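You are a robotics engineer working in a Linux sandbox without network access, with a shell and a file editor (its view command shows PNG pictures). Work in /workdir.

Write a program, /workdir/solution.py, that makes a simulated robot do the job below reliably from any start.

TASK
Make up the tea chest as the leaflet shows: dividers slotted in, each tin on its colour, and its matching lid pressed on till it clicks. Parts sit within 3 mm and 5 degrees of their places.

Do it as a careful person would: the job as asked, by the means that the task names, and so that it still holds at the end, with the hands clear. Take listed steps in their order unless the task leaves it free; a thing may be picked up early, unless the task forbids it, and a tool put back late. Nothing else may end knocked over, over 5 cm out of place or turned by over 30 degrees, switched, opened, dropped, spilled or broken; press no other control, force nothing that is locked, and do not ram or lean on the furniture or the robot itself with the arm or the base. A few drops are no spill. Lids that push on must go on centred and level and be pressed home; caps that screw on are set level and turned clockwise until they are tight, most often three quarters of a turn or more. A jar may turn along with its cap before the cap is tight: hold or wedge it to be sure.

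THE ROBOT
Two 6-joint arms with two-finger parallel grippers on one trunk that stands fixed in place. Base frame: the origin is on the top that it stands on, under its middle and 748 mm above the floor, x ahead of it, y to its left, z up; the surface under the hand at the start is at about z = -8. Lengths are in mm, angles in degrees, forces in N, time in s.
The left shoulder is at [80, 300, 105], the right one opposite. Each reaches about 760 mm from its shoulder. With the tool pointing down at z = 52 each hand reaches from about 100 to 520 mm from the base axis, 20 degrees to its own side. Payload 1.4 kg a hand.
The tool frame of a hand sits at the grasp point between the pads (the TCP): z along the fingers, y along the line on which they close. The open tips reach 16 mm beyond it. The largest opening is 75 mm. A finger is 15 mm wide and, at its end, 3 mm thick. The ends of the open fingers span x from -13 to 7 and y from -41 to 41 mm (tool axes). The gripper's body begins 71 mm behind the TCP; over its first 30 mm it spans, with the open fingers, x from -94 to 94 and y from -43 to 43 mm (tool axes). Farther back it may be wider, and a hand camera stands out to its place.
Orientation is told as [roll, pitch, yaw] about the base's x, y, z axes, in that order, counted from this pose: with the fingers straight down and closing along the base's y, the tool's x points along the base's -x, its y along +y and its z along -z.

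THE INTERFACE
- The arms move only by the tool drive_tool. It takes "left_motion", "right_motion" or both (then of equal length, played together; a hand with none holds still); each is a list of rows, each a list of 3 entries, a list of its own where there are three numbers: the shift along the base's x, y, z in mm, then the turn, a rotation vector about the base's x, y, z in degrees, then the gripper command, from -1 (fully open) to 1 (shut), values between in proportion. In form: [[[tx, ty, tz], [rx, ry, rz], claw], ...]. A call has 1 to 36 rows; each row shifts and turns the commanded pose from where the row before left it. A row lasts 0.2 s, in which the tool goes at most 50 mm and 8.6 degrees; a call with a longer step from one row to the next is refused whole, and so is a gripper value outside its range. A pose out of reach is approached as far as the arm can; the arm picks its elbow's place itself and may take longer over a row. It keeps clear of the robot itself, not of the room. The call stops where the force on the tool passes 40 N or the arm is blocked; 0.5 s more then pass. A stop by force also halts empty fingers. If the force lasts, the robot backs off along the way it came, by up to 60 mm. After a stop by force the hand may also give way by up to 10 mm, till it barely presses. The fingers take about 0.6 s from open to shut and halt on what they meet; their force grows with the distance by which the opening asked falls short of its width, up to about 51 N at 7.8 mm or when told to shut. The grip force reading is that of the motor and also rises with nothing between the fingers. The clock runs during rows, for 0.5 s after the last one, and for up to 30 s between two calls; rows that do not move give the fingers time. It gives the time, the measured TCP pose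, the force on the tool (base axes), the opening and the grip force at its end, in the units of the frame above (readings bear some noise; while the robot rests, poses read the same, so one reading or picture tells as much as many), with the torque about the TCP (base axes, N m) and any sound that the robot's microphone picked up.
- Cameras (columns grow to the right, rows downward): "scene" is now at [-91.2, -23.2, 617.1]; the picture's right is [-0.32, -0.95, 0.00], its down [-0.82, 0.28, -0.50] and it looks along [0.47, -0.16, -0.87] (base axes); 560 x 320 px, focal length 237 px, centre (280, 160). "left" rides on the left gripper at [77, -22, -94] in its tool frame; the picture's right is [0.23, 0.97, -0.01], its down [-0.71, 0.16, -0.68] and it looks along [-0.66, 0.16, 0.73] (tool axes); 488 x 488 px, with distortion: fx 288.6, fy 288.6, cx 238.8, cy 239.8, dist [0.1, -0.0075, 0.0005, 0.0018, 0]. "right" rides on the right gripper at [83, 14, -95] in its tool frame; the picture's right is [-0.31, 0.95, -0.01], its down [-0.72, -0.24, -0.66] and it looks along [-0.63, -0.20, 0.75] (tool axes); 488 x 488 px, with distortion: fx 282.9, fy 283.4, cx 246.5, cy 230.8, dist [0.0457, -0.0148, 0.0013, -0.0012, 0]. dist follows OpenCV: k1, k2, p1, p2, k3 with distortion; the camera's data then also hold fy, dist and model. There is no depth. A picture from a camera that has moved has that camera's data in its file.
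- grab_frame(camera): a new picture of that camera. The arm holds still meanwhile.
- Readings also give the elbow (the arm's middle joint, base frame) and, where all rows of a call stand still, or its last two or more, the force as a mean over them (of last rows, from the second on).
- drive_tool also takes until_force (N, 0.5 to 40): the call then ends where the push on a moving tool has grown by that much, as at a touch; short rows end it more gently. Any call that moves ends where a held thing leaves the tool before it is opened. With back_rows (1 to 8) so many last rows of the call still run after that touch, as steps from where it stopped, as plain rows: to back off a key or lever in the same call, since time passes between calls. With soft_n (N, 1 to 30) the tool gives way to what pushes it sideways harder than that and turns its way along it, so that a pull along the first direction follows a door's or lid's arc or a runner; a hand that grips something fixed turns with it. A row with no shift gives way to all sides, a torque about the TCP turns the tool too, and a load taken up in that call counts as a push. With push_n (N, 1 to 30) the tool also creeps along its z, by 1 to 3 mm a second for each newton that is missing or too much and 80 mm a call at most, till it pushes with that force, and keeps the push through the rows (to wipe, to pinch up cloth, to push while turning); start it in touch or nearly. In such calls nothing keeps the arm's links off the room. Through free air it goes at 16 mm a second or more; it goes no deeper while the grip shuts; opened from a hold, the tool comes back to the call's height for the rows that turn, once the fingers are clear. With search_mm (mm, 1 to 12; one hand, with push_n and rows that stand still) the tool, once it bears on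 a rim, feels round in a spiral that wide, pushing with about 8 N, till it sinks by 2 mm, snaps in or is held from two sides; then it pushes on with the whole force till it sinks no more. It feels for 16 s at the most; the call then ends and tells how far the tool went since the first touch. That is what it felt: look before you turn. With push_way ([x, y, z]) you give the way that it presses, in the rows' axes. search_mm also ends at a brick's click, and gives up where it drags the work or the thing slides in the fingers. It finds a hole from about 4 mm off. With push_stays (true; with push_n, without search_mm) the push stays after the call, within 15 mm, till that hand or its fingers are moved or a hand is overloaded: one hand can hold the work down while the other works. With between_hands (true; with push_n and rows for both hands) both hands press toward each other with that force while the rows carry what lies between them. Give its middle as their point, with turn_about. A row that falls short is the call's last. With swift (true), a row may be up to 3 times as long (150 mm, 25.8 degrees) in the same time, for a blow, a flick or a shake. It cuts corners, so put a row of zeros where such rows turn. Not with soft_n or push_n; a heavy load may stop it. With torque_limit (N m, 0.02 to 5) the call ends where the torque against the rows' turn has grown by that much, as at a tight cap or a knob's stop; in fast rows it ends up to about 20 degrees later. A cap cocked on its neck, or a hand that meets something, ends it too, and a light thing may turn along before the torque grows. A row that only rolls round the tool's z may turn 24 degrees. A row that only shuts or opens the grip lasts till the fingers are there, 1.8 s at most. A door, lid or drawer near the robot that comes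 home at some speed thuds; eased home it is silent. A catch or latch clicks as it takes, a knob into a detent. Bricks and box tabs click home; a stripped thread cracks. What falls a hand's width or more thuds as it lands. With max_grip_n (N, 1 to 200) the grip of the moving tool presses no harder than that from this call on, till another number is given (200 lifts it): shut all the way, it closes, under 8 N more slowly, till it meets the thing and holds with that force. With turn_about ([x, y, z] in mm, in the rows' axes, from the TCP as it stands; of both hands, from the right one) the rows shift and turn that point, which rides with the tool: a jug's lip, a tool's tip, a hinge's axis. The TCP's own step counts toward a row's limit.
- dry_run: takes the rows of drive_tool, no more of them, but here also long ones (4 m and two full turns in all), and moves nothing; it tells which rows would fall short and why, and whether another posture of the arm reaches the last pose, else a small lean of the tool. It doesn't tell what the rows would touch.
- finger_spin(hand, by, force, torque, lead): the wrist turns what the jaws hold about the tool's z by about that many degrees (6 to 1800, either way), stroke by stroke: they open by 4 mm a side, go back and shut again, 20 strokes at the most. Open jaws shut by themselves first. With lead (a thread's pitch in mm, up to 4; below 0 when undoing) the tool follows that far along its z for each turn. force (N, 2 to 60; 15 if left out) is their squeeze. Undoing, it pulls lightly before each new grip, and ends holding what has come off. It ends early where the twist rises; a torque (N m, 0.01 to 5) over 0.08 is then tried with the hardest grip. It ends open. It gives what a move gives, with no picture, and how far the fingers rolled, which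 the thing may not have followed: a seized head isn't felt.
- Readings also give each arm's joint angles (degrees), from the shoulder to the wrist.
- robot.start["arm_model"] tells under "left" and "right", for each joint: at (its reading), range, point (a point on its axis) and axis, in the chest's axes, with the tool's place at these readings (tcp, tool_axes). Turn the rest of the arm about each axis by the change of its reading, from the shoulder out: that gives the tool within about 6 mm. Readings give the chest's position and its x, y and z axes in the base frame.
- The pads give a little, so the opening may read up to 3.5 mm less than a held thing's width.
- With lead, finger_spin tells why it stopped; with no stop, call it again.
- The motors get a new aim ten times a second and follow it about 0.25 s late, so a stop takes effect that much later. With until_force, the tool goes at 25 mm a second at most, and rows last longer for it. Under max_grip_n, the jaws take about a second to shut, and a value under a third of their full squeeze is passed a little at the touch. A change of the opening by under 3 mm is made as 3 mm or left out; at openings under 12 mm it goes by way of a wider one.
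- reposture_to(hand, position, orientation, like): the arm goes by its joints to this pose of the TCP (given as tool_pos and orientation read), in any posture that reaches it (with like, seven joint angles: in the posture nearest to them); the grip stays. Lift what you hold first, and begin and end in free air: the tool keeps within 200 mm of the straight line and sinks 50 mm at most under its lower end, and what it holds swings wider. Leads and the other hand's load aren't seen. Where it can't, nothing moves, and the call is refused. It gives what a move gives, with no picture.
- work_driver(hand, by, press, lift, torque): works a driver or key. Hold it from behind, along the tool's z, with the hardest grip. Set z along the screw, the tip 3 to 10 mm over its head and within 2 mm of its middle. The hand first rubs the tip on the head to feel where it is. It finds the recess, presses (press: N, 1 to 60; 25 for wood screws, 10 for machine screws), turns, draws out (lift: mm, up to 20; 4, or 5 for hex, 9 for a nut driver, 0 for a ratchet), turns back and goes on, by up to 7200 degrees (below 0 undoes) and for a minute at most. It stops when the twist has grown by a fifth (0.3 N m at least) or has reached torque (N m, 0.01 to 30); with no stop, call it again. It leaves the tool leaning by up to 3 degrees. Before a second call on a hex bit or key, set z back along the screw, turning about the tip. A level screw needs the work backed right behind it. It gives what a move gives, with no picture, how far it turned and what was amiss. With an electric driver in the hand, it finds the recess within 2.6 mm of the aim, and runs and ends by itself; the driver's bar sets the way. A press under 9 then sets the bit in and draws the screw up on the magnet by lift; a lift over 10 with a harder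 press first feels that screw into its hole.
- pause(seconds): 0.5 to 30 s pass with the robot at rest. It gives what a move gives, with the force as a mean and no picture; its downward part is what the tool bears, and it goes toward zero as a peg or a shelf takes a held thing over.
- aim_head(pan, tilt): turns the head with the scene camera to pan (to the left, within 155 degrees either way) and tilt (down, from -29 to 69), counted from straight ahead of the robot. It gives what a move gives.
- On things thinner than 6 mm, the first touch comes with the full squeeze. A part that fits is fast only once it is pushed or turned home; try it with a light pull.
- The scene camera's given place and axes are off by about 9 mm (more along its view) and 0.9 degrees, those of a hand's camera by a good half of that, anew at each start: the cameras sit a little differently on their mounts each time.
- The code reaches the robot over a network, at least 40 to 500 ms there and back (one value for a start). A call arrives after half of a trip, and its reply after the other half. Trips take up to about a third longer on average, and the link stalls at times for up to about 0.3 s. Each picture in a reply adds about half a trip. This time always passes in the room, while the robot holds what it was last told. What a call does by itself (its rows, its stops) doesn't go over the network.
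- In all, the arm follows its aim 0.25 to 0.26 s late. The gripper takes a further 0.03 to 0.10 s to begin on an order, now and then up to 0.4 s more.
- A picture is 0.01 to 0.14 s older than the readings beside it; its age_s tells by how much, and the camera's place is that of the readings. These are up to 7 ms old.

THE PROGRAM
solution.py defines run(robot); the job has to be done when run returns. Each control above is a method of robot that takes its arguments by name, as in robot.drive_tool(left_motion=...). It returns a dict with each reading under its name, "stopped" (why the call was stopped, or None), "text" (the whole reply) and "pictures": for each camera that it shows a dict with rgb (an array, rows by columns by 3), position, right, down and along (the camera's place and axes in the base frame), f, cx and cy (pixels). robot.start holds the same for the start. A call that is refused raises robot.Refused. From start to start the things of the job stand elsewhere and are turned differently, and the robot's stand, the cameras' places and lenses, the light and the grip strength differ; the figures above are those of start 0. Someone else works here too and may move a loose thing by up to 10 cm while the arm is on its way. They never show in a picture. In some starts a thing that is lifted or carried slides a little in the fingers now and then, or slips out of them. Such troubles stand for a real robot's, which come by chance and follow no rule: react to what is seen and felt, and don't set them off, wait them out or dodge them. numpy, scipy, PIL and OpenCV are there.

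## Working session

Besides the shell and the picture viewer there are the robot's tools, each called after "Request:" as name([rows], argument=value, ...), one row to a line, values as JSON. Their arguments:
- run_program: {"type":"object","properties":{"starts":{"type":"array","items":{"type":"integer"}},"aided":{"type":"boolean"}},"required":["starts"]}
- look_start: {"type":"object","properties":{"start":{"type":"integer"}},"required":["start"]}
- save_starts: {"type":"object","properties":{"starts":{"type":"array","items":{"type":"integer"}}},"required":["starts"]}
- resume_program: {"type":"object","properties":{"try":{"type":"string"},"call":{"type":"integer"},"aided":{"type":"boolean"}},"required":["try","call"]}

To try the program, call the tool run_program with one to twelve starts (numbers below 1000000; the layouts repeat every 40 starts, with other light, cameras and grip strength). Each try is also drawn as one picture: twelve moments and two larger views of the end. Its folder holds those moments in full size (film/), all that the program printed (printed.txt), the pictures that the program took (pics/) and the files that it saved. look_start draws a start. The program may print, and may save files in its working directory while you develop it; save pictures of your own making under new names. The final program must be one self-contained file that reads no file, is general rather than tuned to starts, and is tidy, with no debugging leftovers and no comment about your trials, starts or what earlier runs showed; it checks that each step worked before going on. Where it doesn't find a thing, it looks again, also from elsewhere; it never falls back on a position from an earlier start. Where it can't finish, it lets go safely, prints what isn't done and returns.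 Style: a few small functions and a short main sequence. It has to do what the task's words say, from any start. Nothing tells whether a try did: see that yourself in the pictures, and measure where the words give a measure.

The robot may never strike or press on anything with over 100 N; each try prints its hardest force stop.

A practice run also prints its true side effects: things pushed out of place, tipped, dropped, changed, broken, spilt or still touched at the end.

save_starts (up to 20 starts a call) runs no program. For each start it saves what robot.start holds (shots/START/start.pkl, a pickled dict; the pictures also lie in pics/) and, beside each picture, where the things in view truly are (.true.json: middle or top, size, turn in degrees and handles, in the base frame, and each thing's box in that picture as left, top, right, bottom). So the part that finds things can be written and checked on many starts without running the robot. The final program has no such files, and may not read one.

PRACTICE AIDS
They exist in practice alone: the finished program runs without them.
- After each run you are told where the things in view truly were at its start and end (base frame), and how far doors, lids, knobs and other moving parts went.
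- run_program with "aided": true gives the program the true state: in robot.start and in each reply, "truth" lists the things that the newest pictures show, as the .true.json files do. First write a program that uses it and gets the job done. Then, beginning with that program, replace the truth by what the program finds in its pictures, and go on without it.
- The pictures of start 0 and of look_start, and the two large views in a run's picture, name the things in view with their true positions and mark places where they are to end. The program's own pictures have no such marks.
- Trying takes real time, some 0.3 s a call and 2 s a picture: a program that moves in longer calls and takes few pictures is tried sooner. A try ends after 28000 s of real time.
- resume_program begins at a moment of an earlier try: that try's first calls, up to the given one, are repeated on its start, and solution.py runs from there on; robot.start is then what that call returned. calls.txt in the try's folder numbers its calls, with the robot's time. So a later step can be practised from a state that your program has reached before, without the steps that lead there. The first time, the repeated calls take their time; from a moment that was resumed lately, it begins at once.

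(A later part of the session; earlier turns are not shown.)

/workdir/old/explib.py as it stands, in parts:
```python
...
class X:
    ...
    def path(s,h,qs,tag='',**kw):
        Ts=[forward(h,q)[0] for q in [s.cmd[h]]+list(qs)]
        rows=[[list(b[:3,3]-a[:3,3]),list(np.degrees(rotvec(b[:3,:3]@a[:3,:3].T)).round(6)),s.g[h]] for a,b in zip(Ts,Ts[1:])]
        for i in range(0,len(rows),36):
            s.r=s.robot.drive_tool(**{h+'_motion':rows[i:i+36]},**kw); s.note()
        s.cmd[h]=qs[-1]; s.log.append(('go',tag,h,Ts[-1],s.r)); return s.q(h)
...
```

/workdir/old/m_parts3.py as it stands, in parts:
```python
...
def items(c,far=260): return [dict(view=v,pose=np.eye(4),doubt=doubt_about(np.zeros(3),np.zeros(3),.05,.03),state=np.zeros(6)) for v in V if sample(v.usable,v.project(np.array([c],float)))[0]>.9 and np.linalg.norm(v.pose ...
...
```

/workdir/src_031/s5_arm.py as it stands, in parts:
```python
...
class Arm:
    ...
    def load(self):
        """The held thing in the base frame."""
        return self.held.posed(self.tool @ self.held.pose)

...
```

View /tmp/ends32.png

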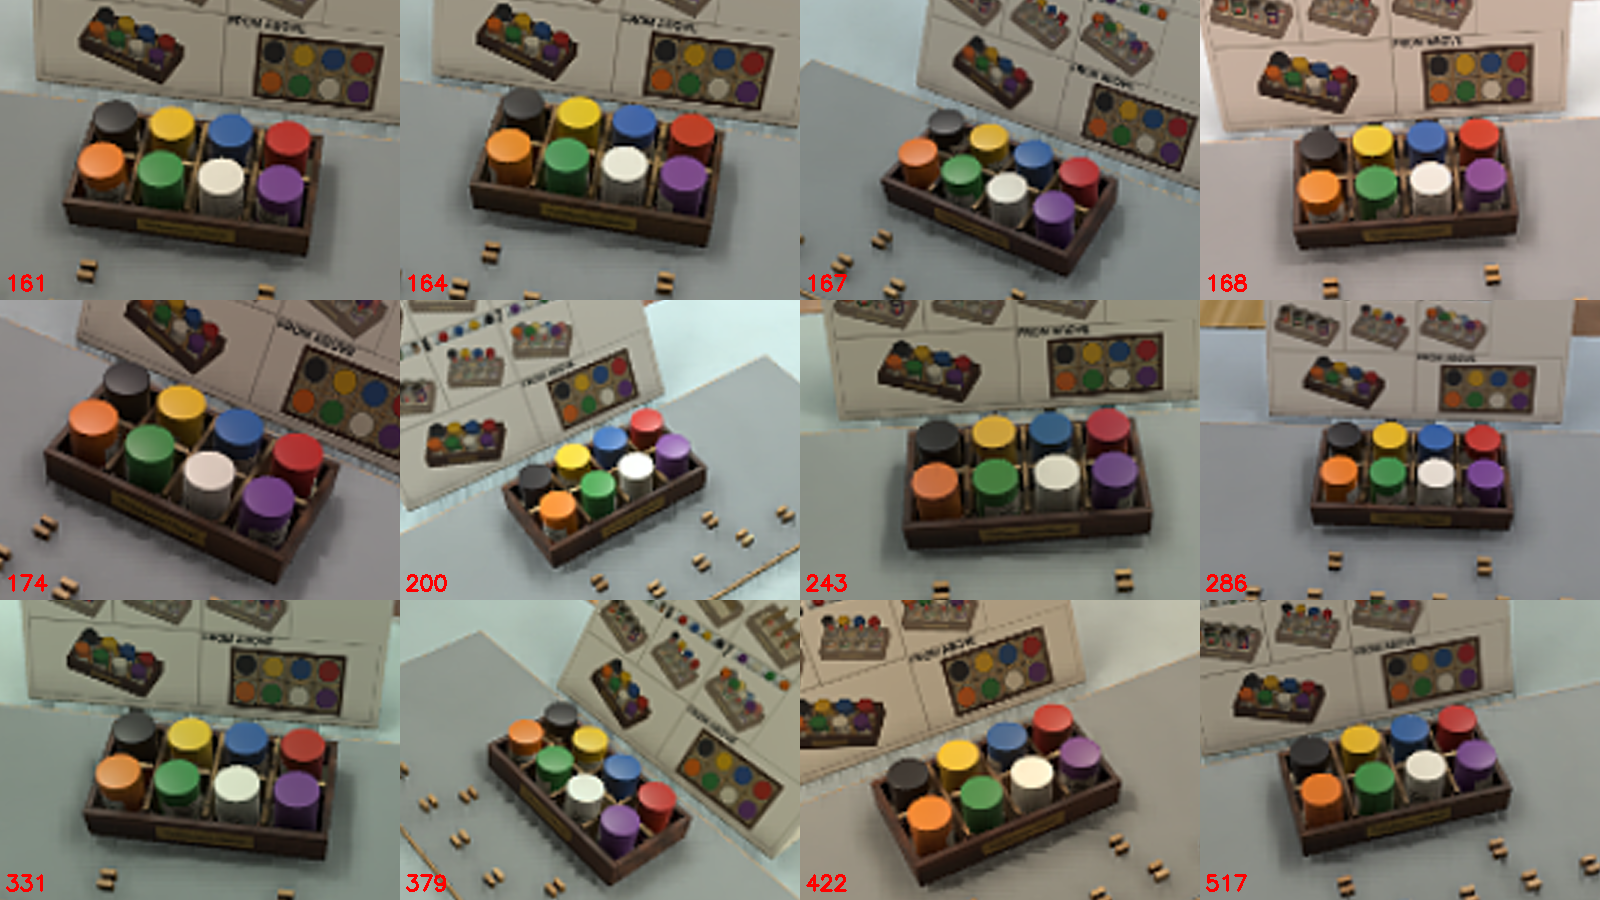

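```bash
cd /workdir; cmp solution.py runs/032_start517/solution.py && echo same-as-run; cat src/s8_job.py | grep -v '#DEV$' | head -420
```

```text
same-as-run


# ---------------------------------------------------------------- handling the parts

def look_again(bench, arm, thing):
    """Brings the thing's pose up to date from close by; gives the picture."""
    view = arm.look()
    found = refit(bench, view, thing)
    if found.score < 0.6 and thing.kind in ROUND:
        found = second_opinion(view, found, found, depth_doubt(view, found, 3), solids_of([bench.chest] + bench.parts(thing)), 0.1)
    found = lengthwise(view, thing, found, 5.0)
    if found.score < 0.5:
        bench.lose(thing)
        scan(bench, view)
        raise Setback("it is no longer where it was")
    thing.pose, thing.readings = found.pose, found.readings
    return view


def take_hold(bench, arm, seat, thing, grip):
    """Comes down on the thing, checking on the way that it is still there and the right one, and grips it."""
    bench.use(arm)
    arm.set_jaws(FULL_OPENING if length(arm.reach(thing.middle)) > CRAMPED else 54.0)
    grip = best_spin(arm, thing, grip, bench.obstacles(thing))
    bench.travel(arm, arm.joints_near(backed_off(thing.pose @ grip, 75), LOOKING_BEND))
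    scan(bench, look_again(bench, arm, thing), 330.0)
    if thing is not (seat.thing or stock(bench).get(seat)):
        raise arm.balked("from close by, it is not the part that is wanted")
    grip = best_spin(arm, thing, grip, bench.obstacles(thing), arm.tool)
    arm.slide(close_outlook(arm, thing.pose @ grip, bench.obstacles(thing)[1]))
    look_again(bench, arm, thing)
    tool = thing.pose @ grip
    arm.set_jaws(thing.width + 11)
    arm.settle(backed_off(tool, 22), 1.5, 4.0, 2.0)
    arm.slide(tool, 0.3)
    arm.settle(tool, 1.2, 1.5, 1.5)
    if (arm.tool - tool)[2, 3] > 4.5:
        raise arm.balked("the fingers did not get down beside it")
    arm.set_jaws(0.0)
    if abs(arm.opening + 1.5 - thing.width) > 3:
        raise arm.balked("the fingers did not get it")
    bench.loose = [other for other in bench.loose if other is not thing]
    pose = undo(arm.tool) @ thing.pose
    pose = frame(pose[:3, 3] * [1, 0, 1], ry(rotvec((pose @ grip)[:3, :3])[1]) @ grip[:3, :3].T)
    arm.held = arm.gripped = thing.posed(pose)
    arm.clicked = False


def check_hold(arm, view, screens=(), turned=1.0):
    """Measures how the held thing sits between the fingers, where it may have slid or, if it was pushed, turned."""
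    thing, flat = arm.held.posed(arm.tool @ arm.gripped.pose), arm.held.kind in DIVIDER_HALF
    lever, play = thing.pose[:3, 3] - move(arm.tool, PAD), 0.5 if flat else 0.02
    steady, slid = (doubt_of(np.array([shift, 0.5, shift]), np.array([play, degrees, play]), lever, arm.tool[:3, :3])
                    for shift, degrees in ((1.0, 1.6 * play), (5.5 / turned, (2.5 if flat else 5.0) * turned)))
    found = lengthwise(view, thing, thing, 3.0).fitted(view, steady, screens, 2)
    found = lengthwise(view, thing, second_opinion(view, thing, found, slid, screens, 0.045 if flat else 0.1), 3.0)
    if found.score < 0.25 or arm.opening < thing.width - 4.5 + flat * 1.5:
        raise Setback("it does not sit well in the fingers")
    arm.held = found.posed(undo(arm.tool) @ found.pose)
    if length(found.cloud() - thing.cloud()).max() > 4:
        arm.gripped = arm.held


def let_go(arm):
    """Opens the fingers a little and draws them back."""
    width, arm.held = min(arm.opening + 2, arm.held.width if arm.held else FULL_OPENING), None
    arm.set_jaws(width + 8)
    arm.slide(backed_off(arm.tool, 50))


def set_down(bench, arm, place):
    tool = place.pose @ best_spin(arm, place.posed(raised(place.pose, 4)), undo(arm.held.pose), bench.obstacles())
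    bench.travel(arm, arm.joints_near(raised(tool, 45)))
    arm.settle(raised(tool, 4), 3.0, 3.0, 3.0)
    arm.slide(raised(tool, -3), 0.0)
    bench.loose.append(arm.load.posed(frame((arm.load.middle - place.middle) * [1, 1, 0]) @ place.pose))
    let_go(arm)


def draw_near(bench, arm, thing):
    """Hooks the shut fingers over the far side of a part that lies too far off for a grip, and pulls it in."""
    (hook, pull), expected = best_pull(arm, thing, bench.obstacles(thing)), thing.middle
    bench.use(arm)
    arm.set_jaws(0.0)
    bench.travel(arm, arm.joints_near(raised(hook, 35)))
    look_again(bench, arm, thing)
    hook = frame(thing.middle - expected) @ hook
    bench.lose(thing)
    for pose in (hook, pull @ hook, raised(pull @ hook, 60)):
        arm.slide(pose, 0.0)
    scan(bench, arm.look(), 330.0)


# ---------------------------------------------------------------- putting the parts in

ENTRY = {"long": RIM, "short": RIM, "tin": DIVIDER_HEIGHT, "lid": TIN_HEIGHT - LID_SEAT}


def register(bench, view, screens=()):
    """Corrects the view's pose by the chest in it; gives the transform from true poses to those that the arm reads."""
    chest = bench.sight_chest(view, screens=screens)
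    if chest.score < 0.55:
        chest = max(chest, bench.sight_chest(view, 5.0, 1.2, screens, 8), key=lambda found: found.score)
    if chest.score < 0.45:
        raise Setback("the chest does not show")
    misreading = chest.pose @ undo(bench.chest.pose)
    view.pose = undo(misreading) @ view.pose
    return misreading


def sight_seated(bench, view, seat, thing, screens=()):
    """The part in this seat, where a registered view shows it: home, or else caught somewhere above."""
    screens = solids_of([bench.chest] + bench.parts(seat.thing)) + list(screens)
    goal, shift = seat.goal(bench.chest), 2.0 if seat.kind in ROUND else 0.4
    thing = thing.posed(frame((thing.middle - goal.middle) * [1, 1, 0]) @ goal.pose)
    thing.snug = seat.kind == "lid"
    found = upright_fit(view, thing, shift, screens)
    found.snug = thing.snug = seat.clicked
    caught = second_opinion(view, thing, found, doubt_of(np.array([shift, shift, 3]), 2 + 2 * shift), screens, 0.1)
    return caught if caught.middle[2] > goal.middle[2] - 1.2 else found


def surroundings(bench, seat):
    return solids_of([bench.chest] + bench.parts(seat.below and seat.below.thing))


def take_aim(bench, arm, seat, spin):
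    """Looks at the held part and its seat together; gives the tool's pose for the seated part."""
    view = arm.look()
    check_hold(arm, view, surroundings(bench, seat))
    misreading, goal = register(bench, view, arm.load.solids()), seat.goal(bench.chest).pose
    if seat.kind == "lid":
        tin = sight_seated(bench, view, seat.below, seat.below.thing, arm.load.posed(undo(misreading) @ arm.load.pose).solids())
        goal[:3, 3] = (tin if tin.score > 0.45 and lean(tin.pose) < 0.5 * DEGREE else seat.below.thing).at(LID_SEAT * UP)
    return misreading @ goal @ spin @ undo(arm.held.pose)


def line_up(bench, arm, seat, spin, height, shift=np.zeros(3)):
    """Holds the part exactly over its seat at this height; gives the tool's pose for the seated part."""
    for _ in range(4):
        tool, before = frame(shift) @ take_aim(bench, arm, seat, spin), arm.motors
        arm.settle(raised(tool, height), 0.45, 1.8, 2.0 if seat.kind in ROUND else 0.3, arm.held.pose[:3, 3])
        if np.abs(arm.motors - before).max() < (0.8 if seat.kind == "tin" else 0.3) * DEGREE:
            break
    return tool


def height_over(arm, tool):
    return (arm.load.pose - tool @ arm.held.pose)[2, 3]


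def start_in(bench, arm, seat, spin):
    """Lowers the part past the mouth of its seat. Where it catches, it turns in the fingers, which tells what to mend."""
    entry, depth, shift = ENTRY[seat.kind] * Thing.scale, 4.5 if seat.kind == "lid" else 8.0, np.zeros(3)
    for sideways in (0, 0, 1.2, -1.2, 0, 2, -2):
        tool = line_up(bench, arm, seat, spin, entry + 4, shift + sideways * arm.tool[:3, 1])
        before = arm.held.cloud()
        arm.sink(height_over(arm, tool) - entry + depth)
        check_hold(arm, arm.look(), surroundings(bench, seat), 2.5)
        risen = (arm.load.cloud() - move(arm.tool, before))[:, 2]
        if np.ptp(risen) < depth and height_over(arm, tool) < entry - depth / 2:
            return tool
        if np.ptp(risen) >= depth:
            shift += unit((arm.load.cloud()[risen.argmax()] - arm.load.middle) * [1, 1, 0]) * (1.8 if seat.kind == "lid" else -1.2)
        elif seat.kind == "short":
            shift -= 1.2 * unit(arm.tool[:3, 0] * [1, 1, 0])
        arm.slide(raised(arm.tool, depth + 10), 0.0)
        best_spin(arm, seat.goal(bench.chest), undo(arm.held.pose), bench.obstacles())
    raise Setback("it catches on the mouth of its seat")


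def slot_divider(bench, arm, seat, spin):
    for _ in range(3):
        tool = start_in(bench, arm, seat, spin)
        arm.slide(tool, 0.0)
        for force in (2, 7, 15):
            if height_over(arm, tool) > 0.8:
                arm.press(force, PAD)
        if height_over(arm, tool) < 5:
            return
        arm.slide(raised(tool, 60))
        check_hold(arm, arm.look(), turned=5.0)
    raise Setback("it sticks in its slots")


def ease_down(arm, tool, foot):
    """Sets a tin gently on the floor, with its foot, a point of the tool, where this pose has it."""
    arm.settle(arm.hovering(tool, 3.5), 0.4, 1.5, 2.0, foot)
    arm.sink(move(arm.tool - tool, foot)[2] + 0.7, 1)


def centre(bench, arm, seat):
    """Lets a tin, held by its body or its lid, stand free, and shifts it till it stands in the middle of its cell."""
    goal = seat.goal(bench.chest)
    seat.thing = arm.held.posed(goal.pose)
    for tolerance in (1.1, 1.2, 1.4):
        arm.set_jaws(seat.thing.width + 8)
        view = arm.look()
        found = sight_seated(bench, view, seat, arm.load.posed(undo(register(bench, view)) @ arm.load.pose))
        error = (found.middle - goal.middle) * [1, 1, 0]
        if length(error) < tolerance or found.score < 0.42:
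            return
        tool, foot = frame(-error) @ arm.tool, move(undo(arm.tool), arm.load.at(-seat.position[2] * UP))
        arm.set_jaws(0.0)
        arm.slide(raised(tool, 5), 0.0)
        ease_down(arm, tool, foot)


def stand_tin(bench, arm, seat, spin):
    arm.slide(raised(line_up(bench, arm, seat, spin, DIVIDER_HEIGHT * Thing.scale + 8), 5))
    ease_down(arm, take_aim(bench, arm, seat, spin), arm.held.pose[:3, 3])
    centre(bench, arm, seat)


def press_till_click(arm, point, forces):
    for force in forces:
        if not arm.clicked:
            arm.press(force, point)


def press_lid(bench, arm, seat, spin):
    start_in(bench, arm, seat, spin)
    press_till_click(arm, arm.held.middle, (7, 14, 21))
    if arm.clicked:
        centre(bench, arm, seat)


def leave(bench, arm, seat):
    """Lets go of the part in its seat."""
    seat.thing = arm.held.posed(seat.goal(bench.chest).pose)
    seat.outlook = arm, backed_off(arm.tool, 50)
    seat.clicked |= seat.kind == "lid" and arm.clicked
    let_go(arm)


def put_in(bench, arm, seat):
    """Takes the held part to its seat and leaves it there."""
    goal = seat.goal(bench.chest)
    grip = best_spin(arm, goal, undo(arm.held.pose), bench.obstacles())
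    bench.travel(arm, arm.joints_near(raised(goal.pose @ grip, ENTRY[seat.kind] + 28)))
    arm.slide(raised(goal.pose @ grip, ENTRY[seat.kind] + 15))
    {"tin": stand_tin, "lid": press_lid}.get(seat.kind, slot_divider)(bench, arm, seat, grip @ arm.held.pose)
    leave(bench, arm, seat)


def push_home(arm, seat):
    """Presses on the middle of the lid with the shut fingers."""
    start, tool = arm.tool, frame(seat.thing.at(LID_HEIGHT * UP), arm.tool[:3, :3]) @ frame(-FINGERTIP)
    arm.set_jaws(0.0)
    arm.settle(raised(tool, 8), 1.5, 3.0, 5.0)
    arm.clicked = False
    try:
        arm.sink(9)
        press_till_click(arm, FINGERTIP, (10, 20, 28, 34))
    finally:
        seat.clicked = arm.clicked
    arm.slide(start)


# ---------------------------------------------------------------- the job

def fetch(bench, seat):
    """Brings the seat's part one leg nearer: into the seat, or to a place where it can be gripped anew."""
    for missing in bench.empty_seats():
        found = stock(bench)
        confusable = seat in found and missing.kind == seat.kind in ROUND and found[seat].misfits[missing.colour] < 1.5
        if missing not in found and (missing is seat or confusable):
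            search(bench, missing)
    thing = stock(bench).get(seat)
    if not thing:
        raise Setback("it has not been found")
    way, arm = min(((length(thing.middle - arm_base(arm.hand)), arm) for arm in bench.arms), key=lambda pair: pair[0])
    if way > 560 and grip_costs(bench, thing, bench.obstacles(thing)).min() >= NO_WAY:
        return draw_near(bench, arm, thing)
    arm, grip, stopover = plan(bench, thing, seat)
    take_hold(bench, arm, seat, thing, grip)
    arm.slide(raised(arm.tool, 50))
    check_hold(arm, arm.look())
    if stopover:
        set_down(bench, arm, stopover)
    else:
        put_in(bench, arm, seat)


def inspect(bench, seat):
    """Looks at the part in its seat; gives how far it is from its place."""
    arm, tool = seat.outlook
    bench.use(arm)
    if length(offset(arm.tool, tool)) > 12:
        bench.travel(arm, arm.joints_near(tool))
    arm.set_jaws(FULL_OPENING)
    view = arm.look()
    register(bench, view)
    found = sight_seated(bench, view, seat, seat.thing)
    if found.score < 0.4 and not seat.clicked:
        bench.lose(seat.thing)
        seat.thing = None
        raise Setback("it is not in its seat")
    seat.thing = found
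    return found.middle - seat.goal(bench.chest).middle


def mend(bench, seat):
    """Presses a lid that has not clicked, shifts an upright tin, and takes anything else for a loose part again."""
    if seat.kind == "lid" and not seat.clicked and lean(seat.thing.pose) < 9 * DEGREE:
        push_home(bench.busy, seat)
        if seat.clicked:
            return
    if seat.clicked or (seat.kind == "tin" and lean(seat.thing.pose) < 4.5 * DEGREE):
        arm, grip, _ = plan(bench, seat.thing, seat)
        take_hold(bench, arm, seat, seat.thing, grip)
        centre(bench, arm, seat)
        leave(bench, arm, seat)
    else:
        bench.loose.append(seat.thing)
        seat.thing = None


def recover(bench, seat):
    """Gets the hand clear after a setback; what it still holds is set down in a free place."""
    arm, goal = bench.busy, seat.goal(bench.chest)
    over_seat = arm.held and length((arm.load.middle - goal.middle)[:2]) < 15
    if over_seat and (seat.thing or arm.clicked or arm.opening < 1.5):
        return leave(bench, arm, seat)
    if arm.held and arm.opening < 1.5:
        bench.lose(arm.load)
    elif arm.held:
        arm.slide(raised(arm.tool, 40))
        return set_down(bench, arm, resting_place(bench, arm))
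    let_go(arm)


def persist(step, *arguments):
    """Tries a step up to three times."""
    for _ in range(3):
        try:
            return step(*arguments)
        except TROUBLES as setback:
            print(f"Setback in {step.__name__}: {setback}")


def fill(bench, seat, tolerance=1.8):
    """Works on one seat till a look shows its part in place."""
    seat.done, upset, setbacks = False, False, []
    for _ in range(14):
        try:
            if upset:
                recover(bench, seat)
                upset = False
            if not seat.thing:
                fetch(bench, seat)
            if seat.thing:
                error = inspect(bench, seat)
                if length(error) < tolerance and lean(seat.thing.pose) < 4.5 * DEGREE and (seat.kind != "lid" or seat.clicked):
                    seat.done = True
                    return
                mend(bench, seat)
                tolerance = min(tolerance + 0.2, 2.7)
        except TROUBLES as setback:
            upset, setbacks = True, setbacks + [str(setback)]
            if setbacks.count(setbacks[-1]) > 3:
                break
    if upset:
        persist(recover, bench, seat)


def run(robot):
    bench = Bench(robot)
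    persist(calibrate, bench)
    persist(take_stock, bench, 28)
    for _, seats in itertools.groupby(bench.seats, lambda seat: seat.kind):
        for seat in 2 * list(seats):
            if not seat.done and (not seat.below or seat.below.thing):
                fill(bench, seat)
    for seat in bench.seats:
        if seat.clicked:
            fill(bench, seat)
    persist(bench.park, bench.busy)
    undone = [seat.name for seat in bench.seats if not seat.done] if bench.seats else ["all of it, for want of the chest"]
    print("Not done: " + ", ".join(undone) if undone else "The chest is made up.")
```

```bash
cd /workdir; cat src/s8_job.py | grep -v '#DEV$' | tail -n +421; head -30 solution.py
```

```text
"""Makes up the tea chest: slots the dividers in, sets each tin on its colour and presses its lid on.

The head camera finds the chest. The hand cameras fit edge models of the chest and of the parts to their pictures, which
calibrates the arms, finds the parts and guides every grip and every insertion. Lengths are in mm, angles in radians."""
import copy
import itertools

import cv2
import numpy as np
from scipy.optimize import least_squares, linear_sum_assignment
from scipy.spatial.transform import Rotation

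DEGREE = np.pi / 180
UP = np.array([0.0, 0.0, 1.0])
DOWN = np.diag([-1.0, 1.0, -1.0])
RANDOM = np.random.default_rng(0)


class Setback(Exception):
    """A step did not work out; the job goes on from a fresh look."""


TROUBLES = (Setback, ValueError, IndexError)  # The last two come of a picture that leaves nothing to fit.


# ---------------------------------------------------------------- geometry

def turn(vector):
    return Rotation.from_rotvec(np.reshape(vector, (-1, 3))).as_matrix().reshape(np.shape(vector) + (3,))
```

```bash
cd /workdir/runs; export OMP_NUM_THREADS=1; cat > /tmp/legs.py <<'E'
import numpy as np, glob, json, os, pickle
C={161:(348,132,92),164:(425,32,83),167:(426,210,75),168:(378,37,94),174:(412,156,81),200:(431,-202,102),243:(382,-81,81),286:(389,61,95),331:(394,41,81),379:(457,132,59),422:(407,-113,104),517:(406,-158,93)}
M={'left':([77,-22,-94],[[.23,.97,-.01],[-.71,.16,-.68],[-.66,.16,.73]]),'right':([83,14,-95],[[-.31,.95,-.01],[-.72,-.24,-.66],[-.63,-.2,.75]])}
out={}
for s,(cx,cy,a) in C.items():
    u=np.array([np.cos(np.radians(a)),np.sin(np.radians(a))]); v=np.array([u[1],-u[0]])
    fs=sorted([f for f in glob.glob(f'032_start{s}/pics/*.json') if 'scene' not in f],key=lambda f:int(os.path.basename(f).split('_')[0]))
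    legs=[]
    for f in fs:
        j=json.load(open(f)); h='left' if 'left' in f else 'right'
        R=np.array([j['right'],j['down'],j['along']]).T@np.array(M[h][1]); t=np.array(j['position'])-R@M[h][0]
        p=t+R[:,2]*np.clip((t[2]-60)/max(-R[2,2],.3),0,90)
        d=p[:2]-[cx,cy]; over=abs(d@u)<115 and abs(d@v)<60 and t[2]<150
        if not legs or legs[-1][0]!=over: legs.append((over,[]))
        legs[-1][1].append((f,t))
    out[s]=legs
    print(s,len(fs),' '.join(('[%d]' if o else '%d')%len(l) for o,l in legs))
pickle.dump(out,open('/tmp/legs.pkl','wb'))
E
python /tmp/legs.py
```

```text
161 225 9 [1] 1 [1] 3 [1] 26 [4] 3 [4] 3 [4] 3 [6] 3 [6] 3 [6] 3 [5] 3 [5] 3 [5] 3 [5] 3 [5] 3 [5] 3 [5] 6 [6] 6 [7] 3 [7] 3 [5] 3 [7] 4 [6] 6 [13]
164 233 6 [1] 2 [1] 2 [1] 17 [4] 3 [4] 3 [4] 3 [4] 10 [7] 3 [6] 3 [5] 3 [7] 3 [5] 3 [7] 3 [6] 9 [4] 3 [8] 3 [6] 3 [7] 6 [5] 3 [7] 3 [5] 3 [6] 6 [20]
167 209 9 [2] 14 [4] 3 [4] 3 [4] 3 [4] 3 [5] 3 [4] 3 [6] 3 [5] 3 [5] 3 [6] 6 [6] 3 [5] 3 [6] 3 [6] 3 [7] 6 [7] 3 [6] 6 [7] 3 [5] 3 [16]
168 247 5 [1] 2 [1] 24 [4] 3 [6] 3 [4] 3 [4] 3 [7] 3 [5] 3 [5] 3 [5] 3 [7] 1 [4] 3 [5] 3 [7] 3 [6] 3 [8] 3 [6] 3 [17] 3 [6] 6 [7] 3 [5] 3 [8] 3 [7] 3 [11] 1 [5]
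174 233 9 [3] 14 [4] 3 [4] 3 [4] 3 [5] 3 [7] 3 [5] 3 [5] 9 [6] 3 [5] 3 [5] 3 [7] 3 [5] 3 [8] 6 [7] 7 [5] 6 [8] 3 [16] 3 [7] 3 [5] 3 [16]
200 207 6 [1] 18 [4] 3 [4] 3 [4] 3 [4] 3 [4] 3 [5] 6 [5] 3 [4] 3 [5] 3 [5] 3 [5] 6 [5] 3 [6] 3 [8] 3 [7] 3 [8] 3 [8] 3 [6] 3 [7] 3 [15]
243 228 3 [1] 6 [1] 17 [4] 3 [4] 3 [4] 3 [4] 6 [6] 3 [4] 3 [7] 12 [7] 6 [6] 3 [6] 3 [5] 3 [5] 3 [8] 3 [11] 3 [9] 3 [5] 3 [6] 3 [5] 3 [6] 3 [16]
286 244 8 [1] 2 [1] 2 [1] 32 [8] 3 [4] 3 [4] 3 [4] 3 [6] 3 [5] 3 [5] 3 [5] 9 [7] 3 [5] 3 [5] 3 [5] 3 [7] 3 [8] 3 [6] 6 [7] 3 [7] 3 [7] 3 [7] 6 [16]
331 225 8 [2] 2 [1] 14 [5] 3 [4] 3 [4] 3 [4] 3 [5] 3 [7] 3 [5] 3 [5] 3 [7] 3 [6] 3 [6] 3 [4] 3 [9] 3 [8] 3 [8] 6 [8] 3 [7] 3 [5] 3 [15] 3 [16]
379 213 28 [4] 3 [4] 3 [4] 3 [4] 6 [5] 3 [5] 8 [7] 3 [6] 3 [5] 3 [6] 3 [5] 3 [4] 3 [5] 6 [5] 3 [6] 3 [6] 3 [7] 3 [5] 3 [6] 6 [15]
422 225 4 [1] 26 [4] 3 [4] 3 [11] 3 [5] 4 [10] 8 [5] 3 [6] 4 [3] 4 [5] 3 [5] 3 [5] 3 [5] 3 [6] 3 [7] 3 [6] 4 [5] 4 [6] 3 [6] 3 [8] 10 [3] 1 [3] 1
517 224 1 [1] 3 [1] 18 [1] 6 [4] 3 [4] 3 [4] 3 [4] 3 [5] 6 [4] 3 [5] 5 [3] 7 [5] 10 [6] 3 [6] 3 [5] 3 [7] 3 [8] 3 [7] 4 [6] 4 [6] 3 [8] 3 [7] 3 [9] 1 [4]
```

```bash
cd /workdir/runs; export OMP_NUM_THREADS=1; cat > /tmp/sheet.py <<'E'
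import pickle, cv2, numpy as np, os
out=pickle.load(open('/tmp/legs.pkl','rb'))
def tile(s,f,z):
    t=cv2.resize(cv2.imread(f[:-4]+'png'),(z,z),interpolation=cv2.INTER_AREA)
    cv2.putText(t,f"{s}:{os.path.basename(f).split('_')[0]}",(2,12),0,.4,(0,0,255),1); return t
def sheet(rows,n,z,name,per=1):
    R=[np.hstack([tile(s,f,z) for f,_ in l[:n]]+[np.zeros((z,z,3),np.uint8)]*(n-len(l[:n]))+[np.full((z,8,3),255,np.uint8)]) for s,l in rows]
    while len(R)%per: R.append(R[0]*0)
    cv2.imwrite(name,np.vstack([np.hstack(R[i:i+per]) for i in range(0,len(R),per)])); print(name,len(rows))
A,B,Cc=[],[],[]
for s,legs in out.items():
    first=max(range(8),key=lambda i:len(legs[i][1]))
    for i,(o,l) in enumerate(legs):
        if i<=first: continue
        if not o and len(l)>6: A.append((s,l))
        if not o and len(l) in(5,6): B.append((s,l))
        if o and len(l)>=10 and i<len(legs)-3: Cc.append((s,l))
sheet(A,12,160,'/tmp/A.png'); sheet(B,6,140,'/tmp/B.png',2); sheet([(s,l[k:k+9]) for s,l in Cc for k in (0,9)],9,170,'/tmp/C.png')
E
python /tmp/sheet.py
```

```text
/tmp/A.png 11
/tmp/B.png 24
/tmp/C.png 10
```

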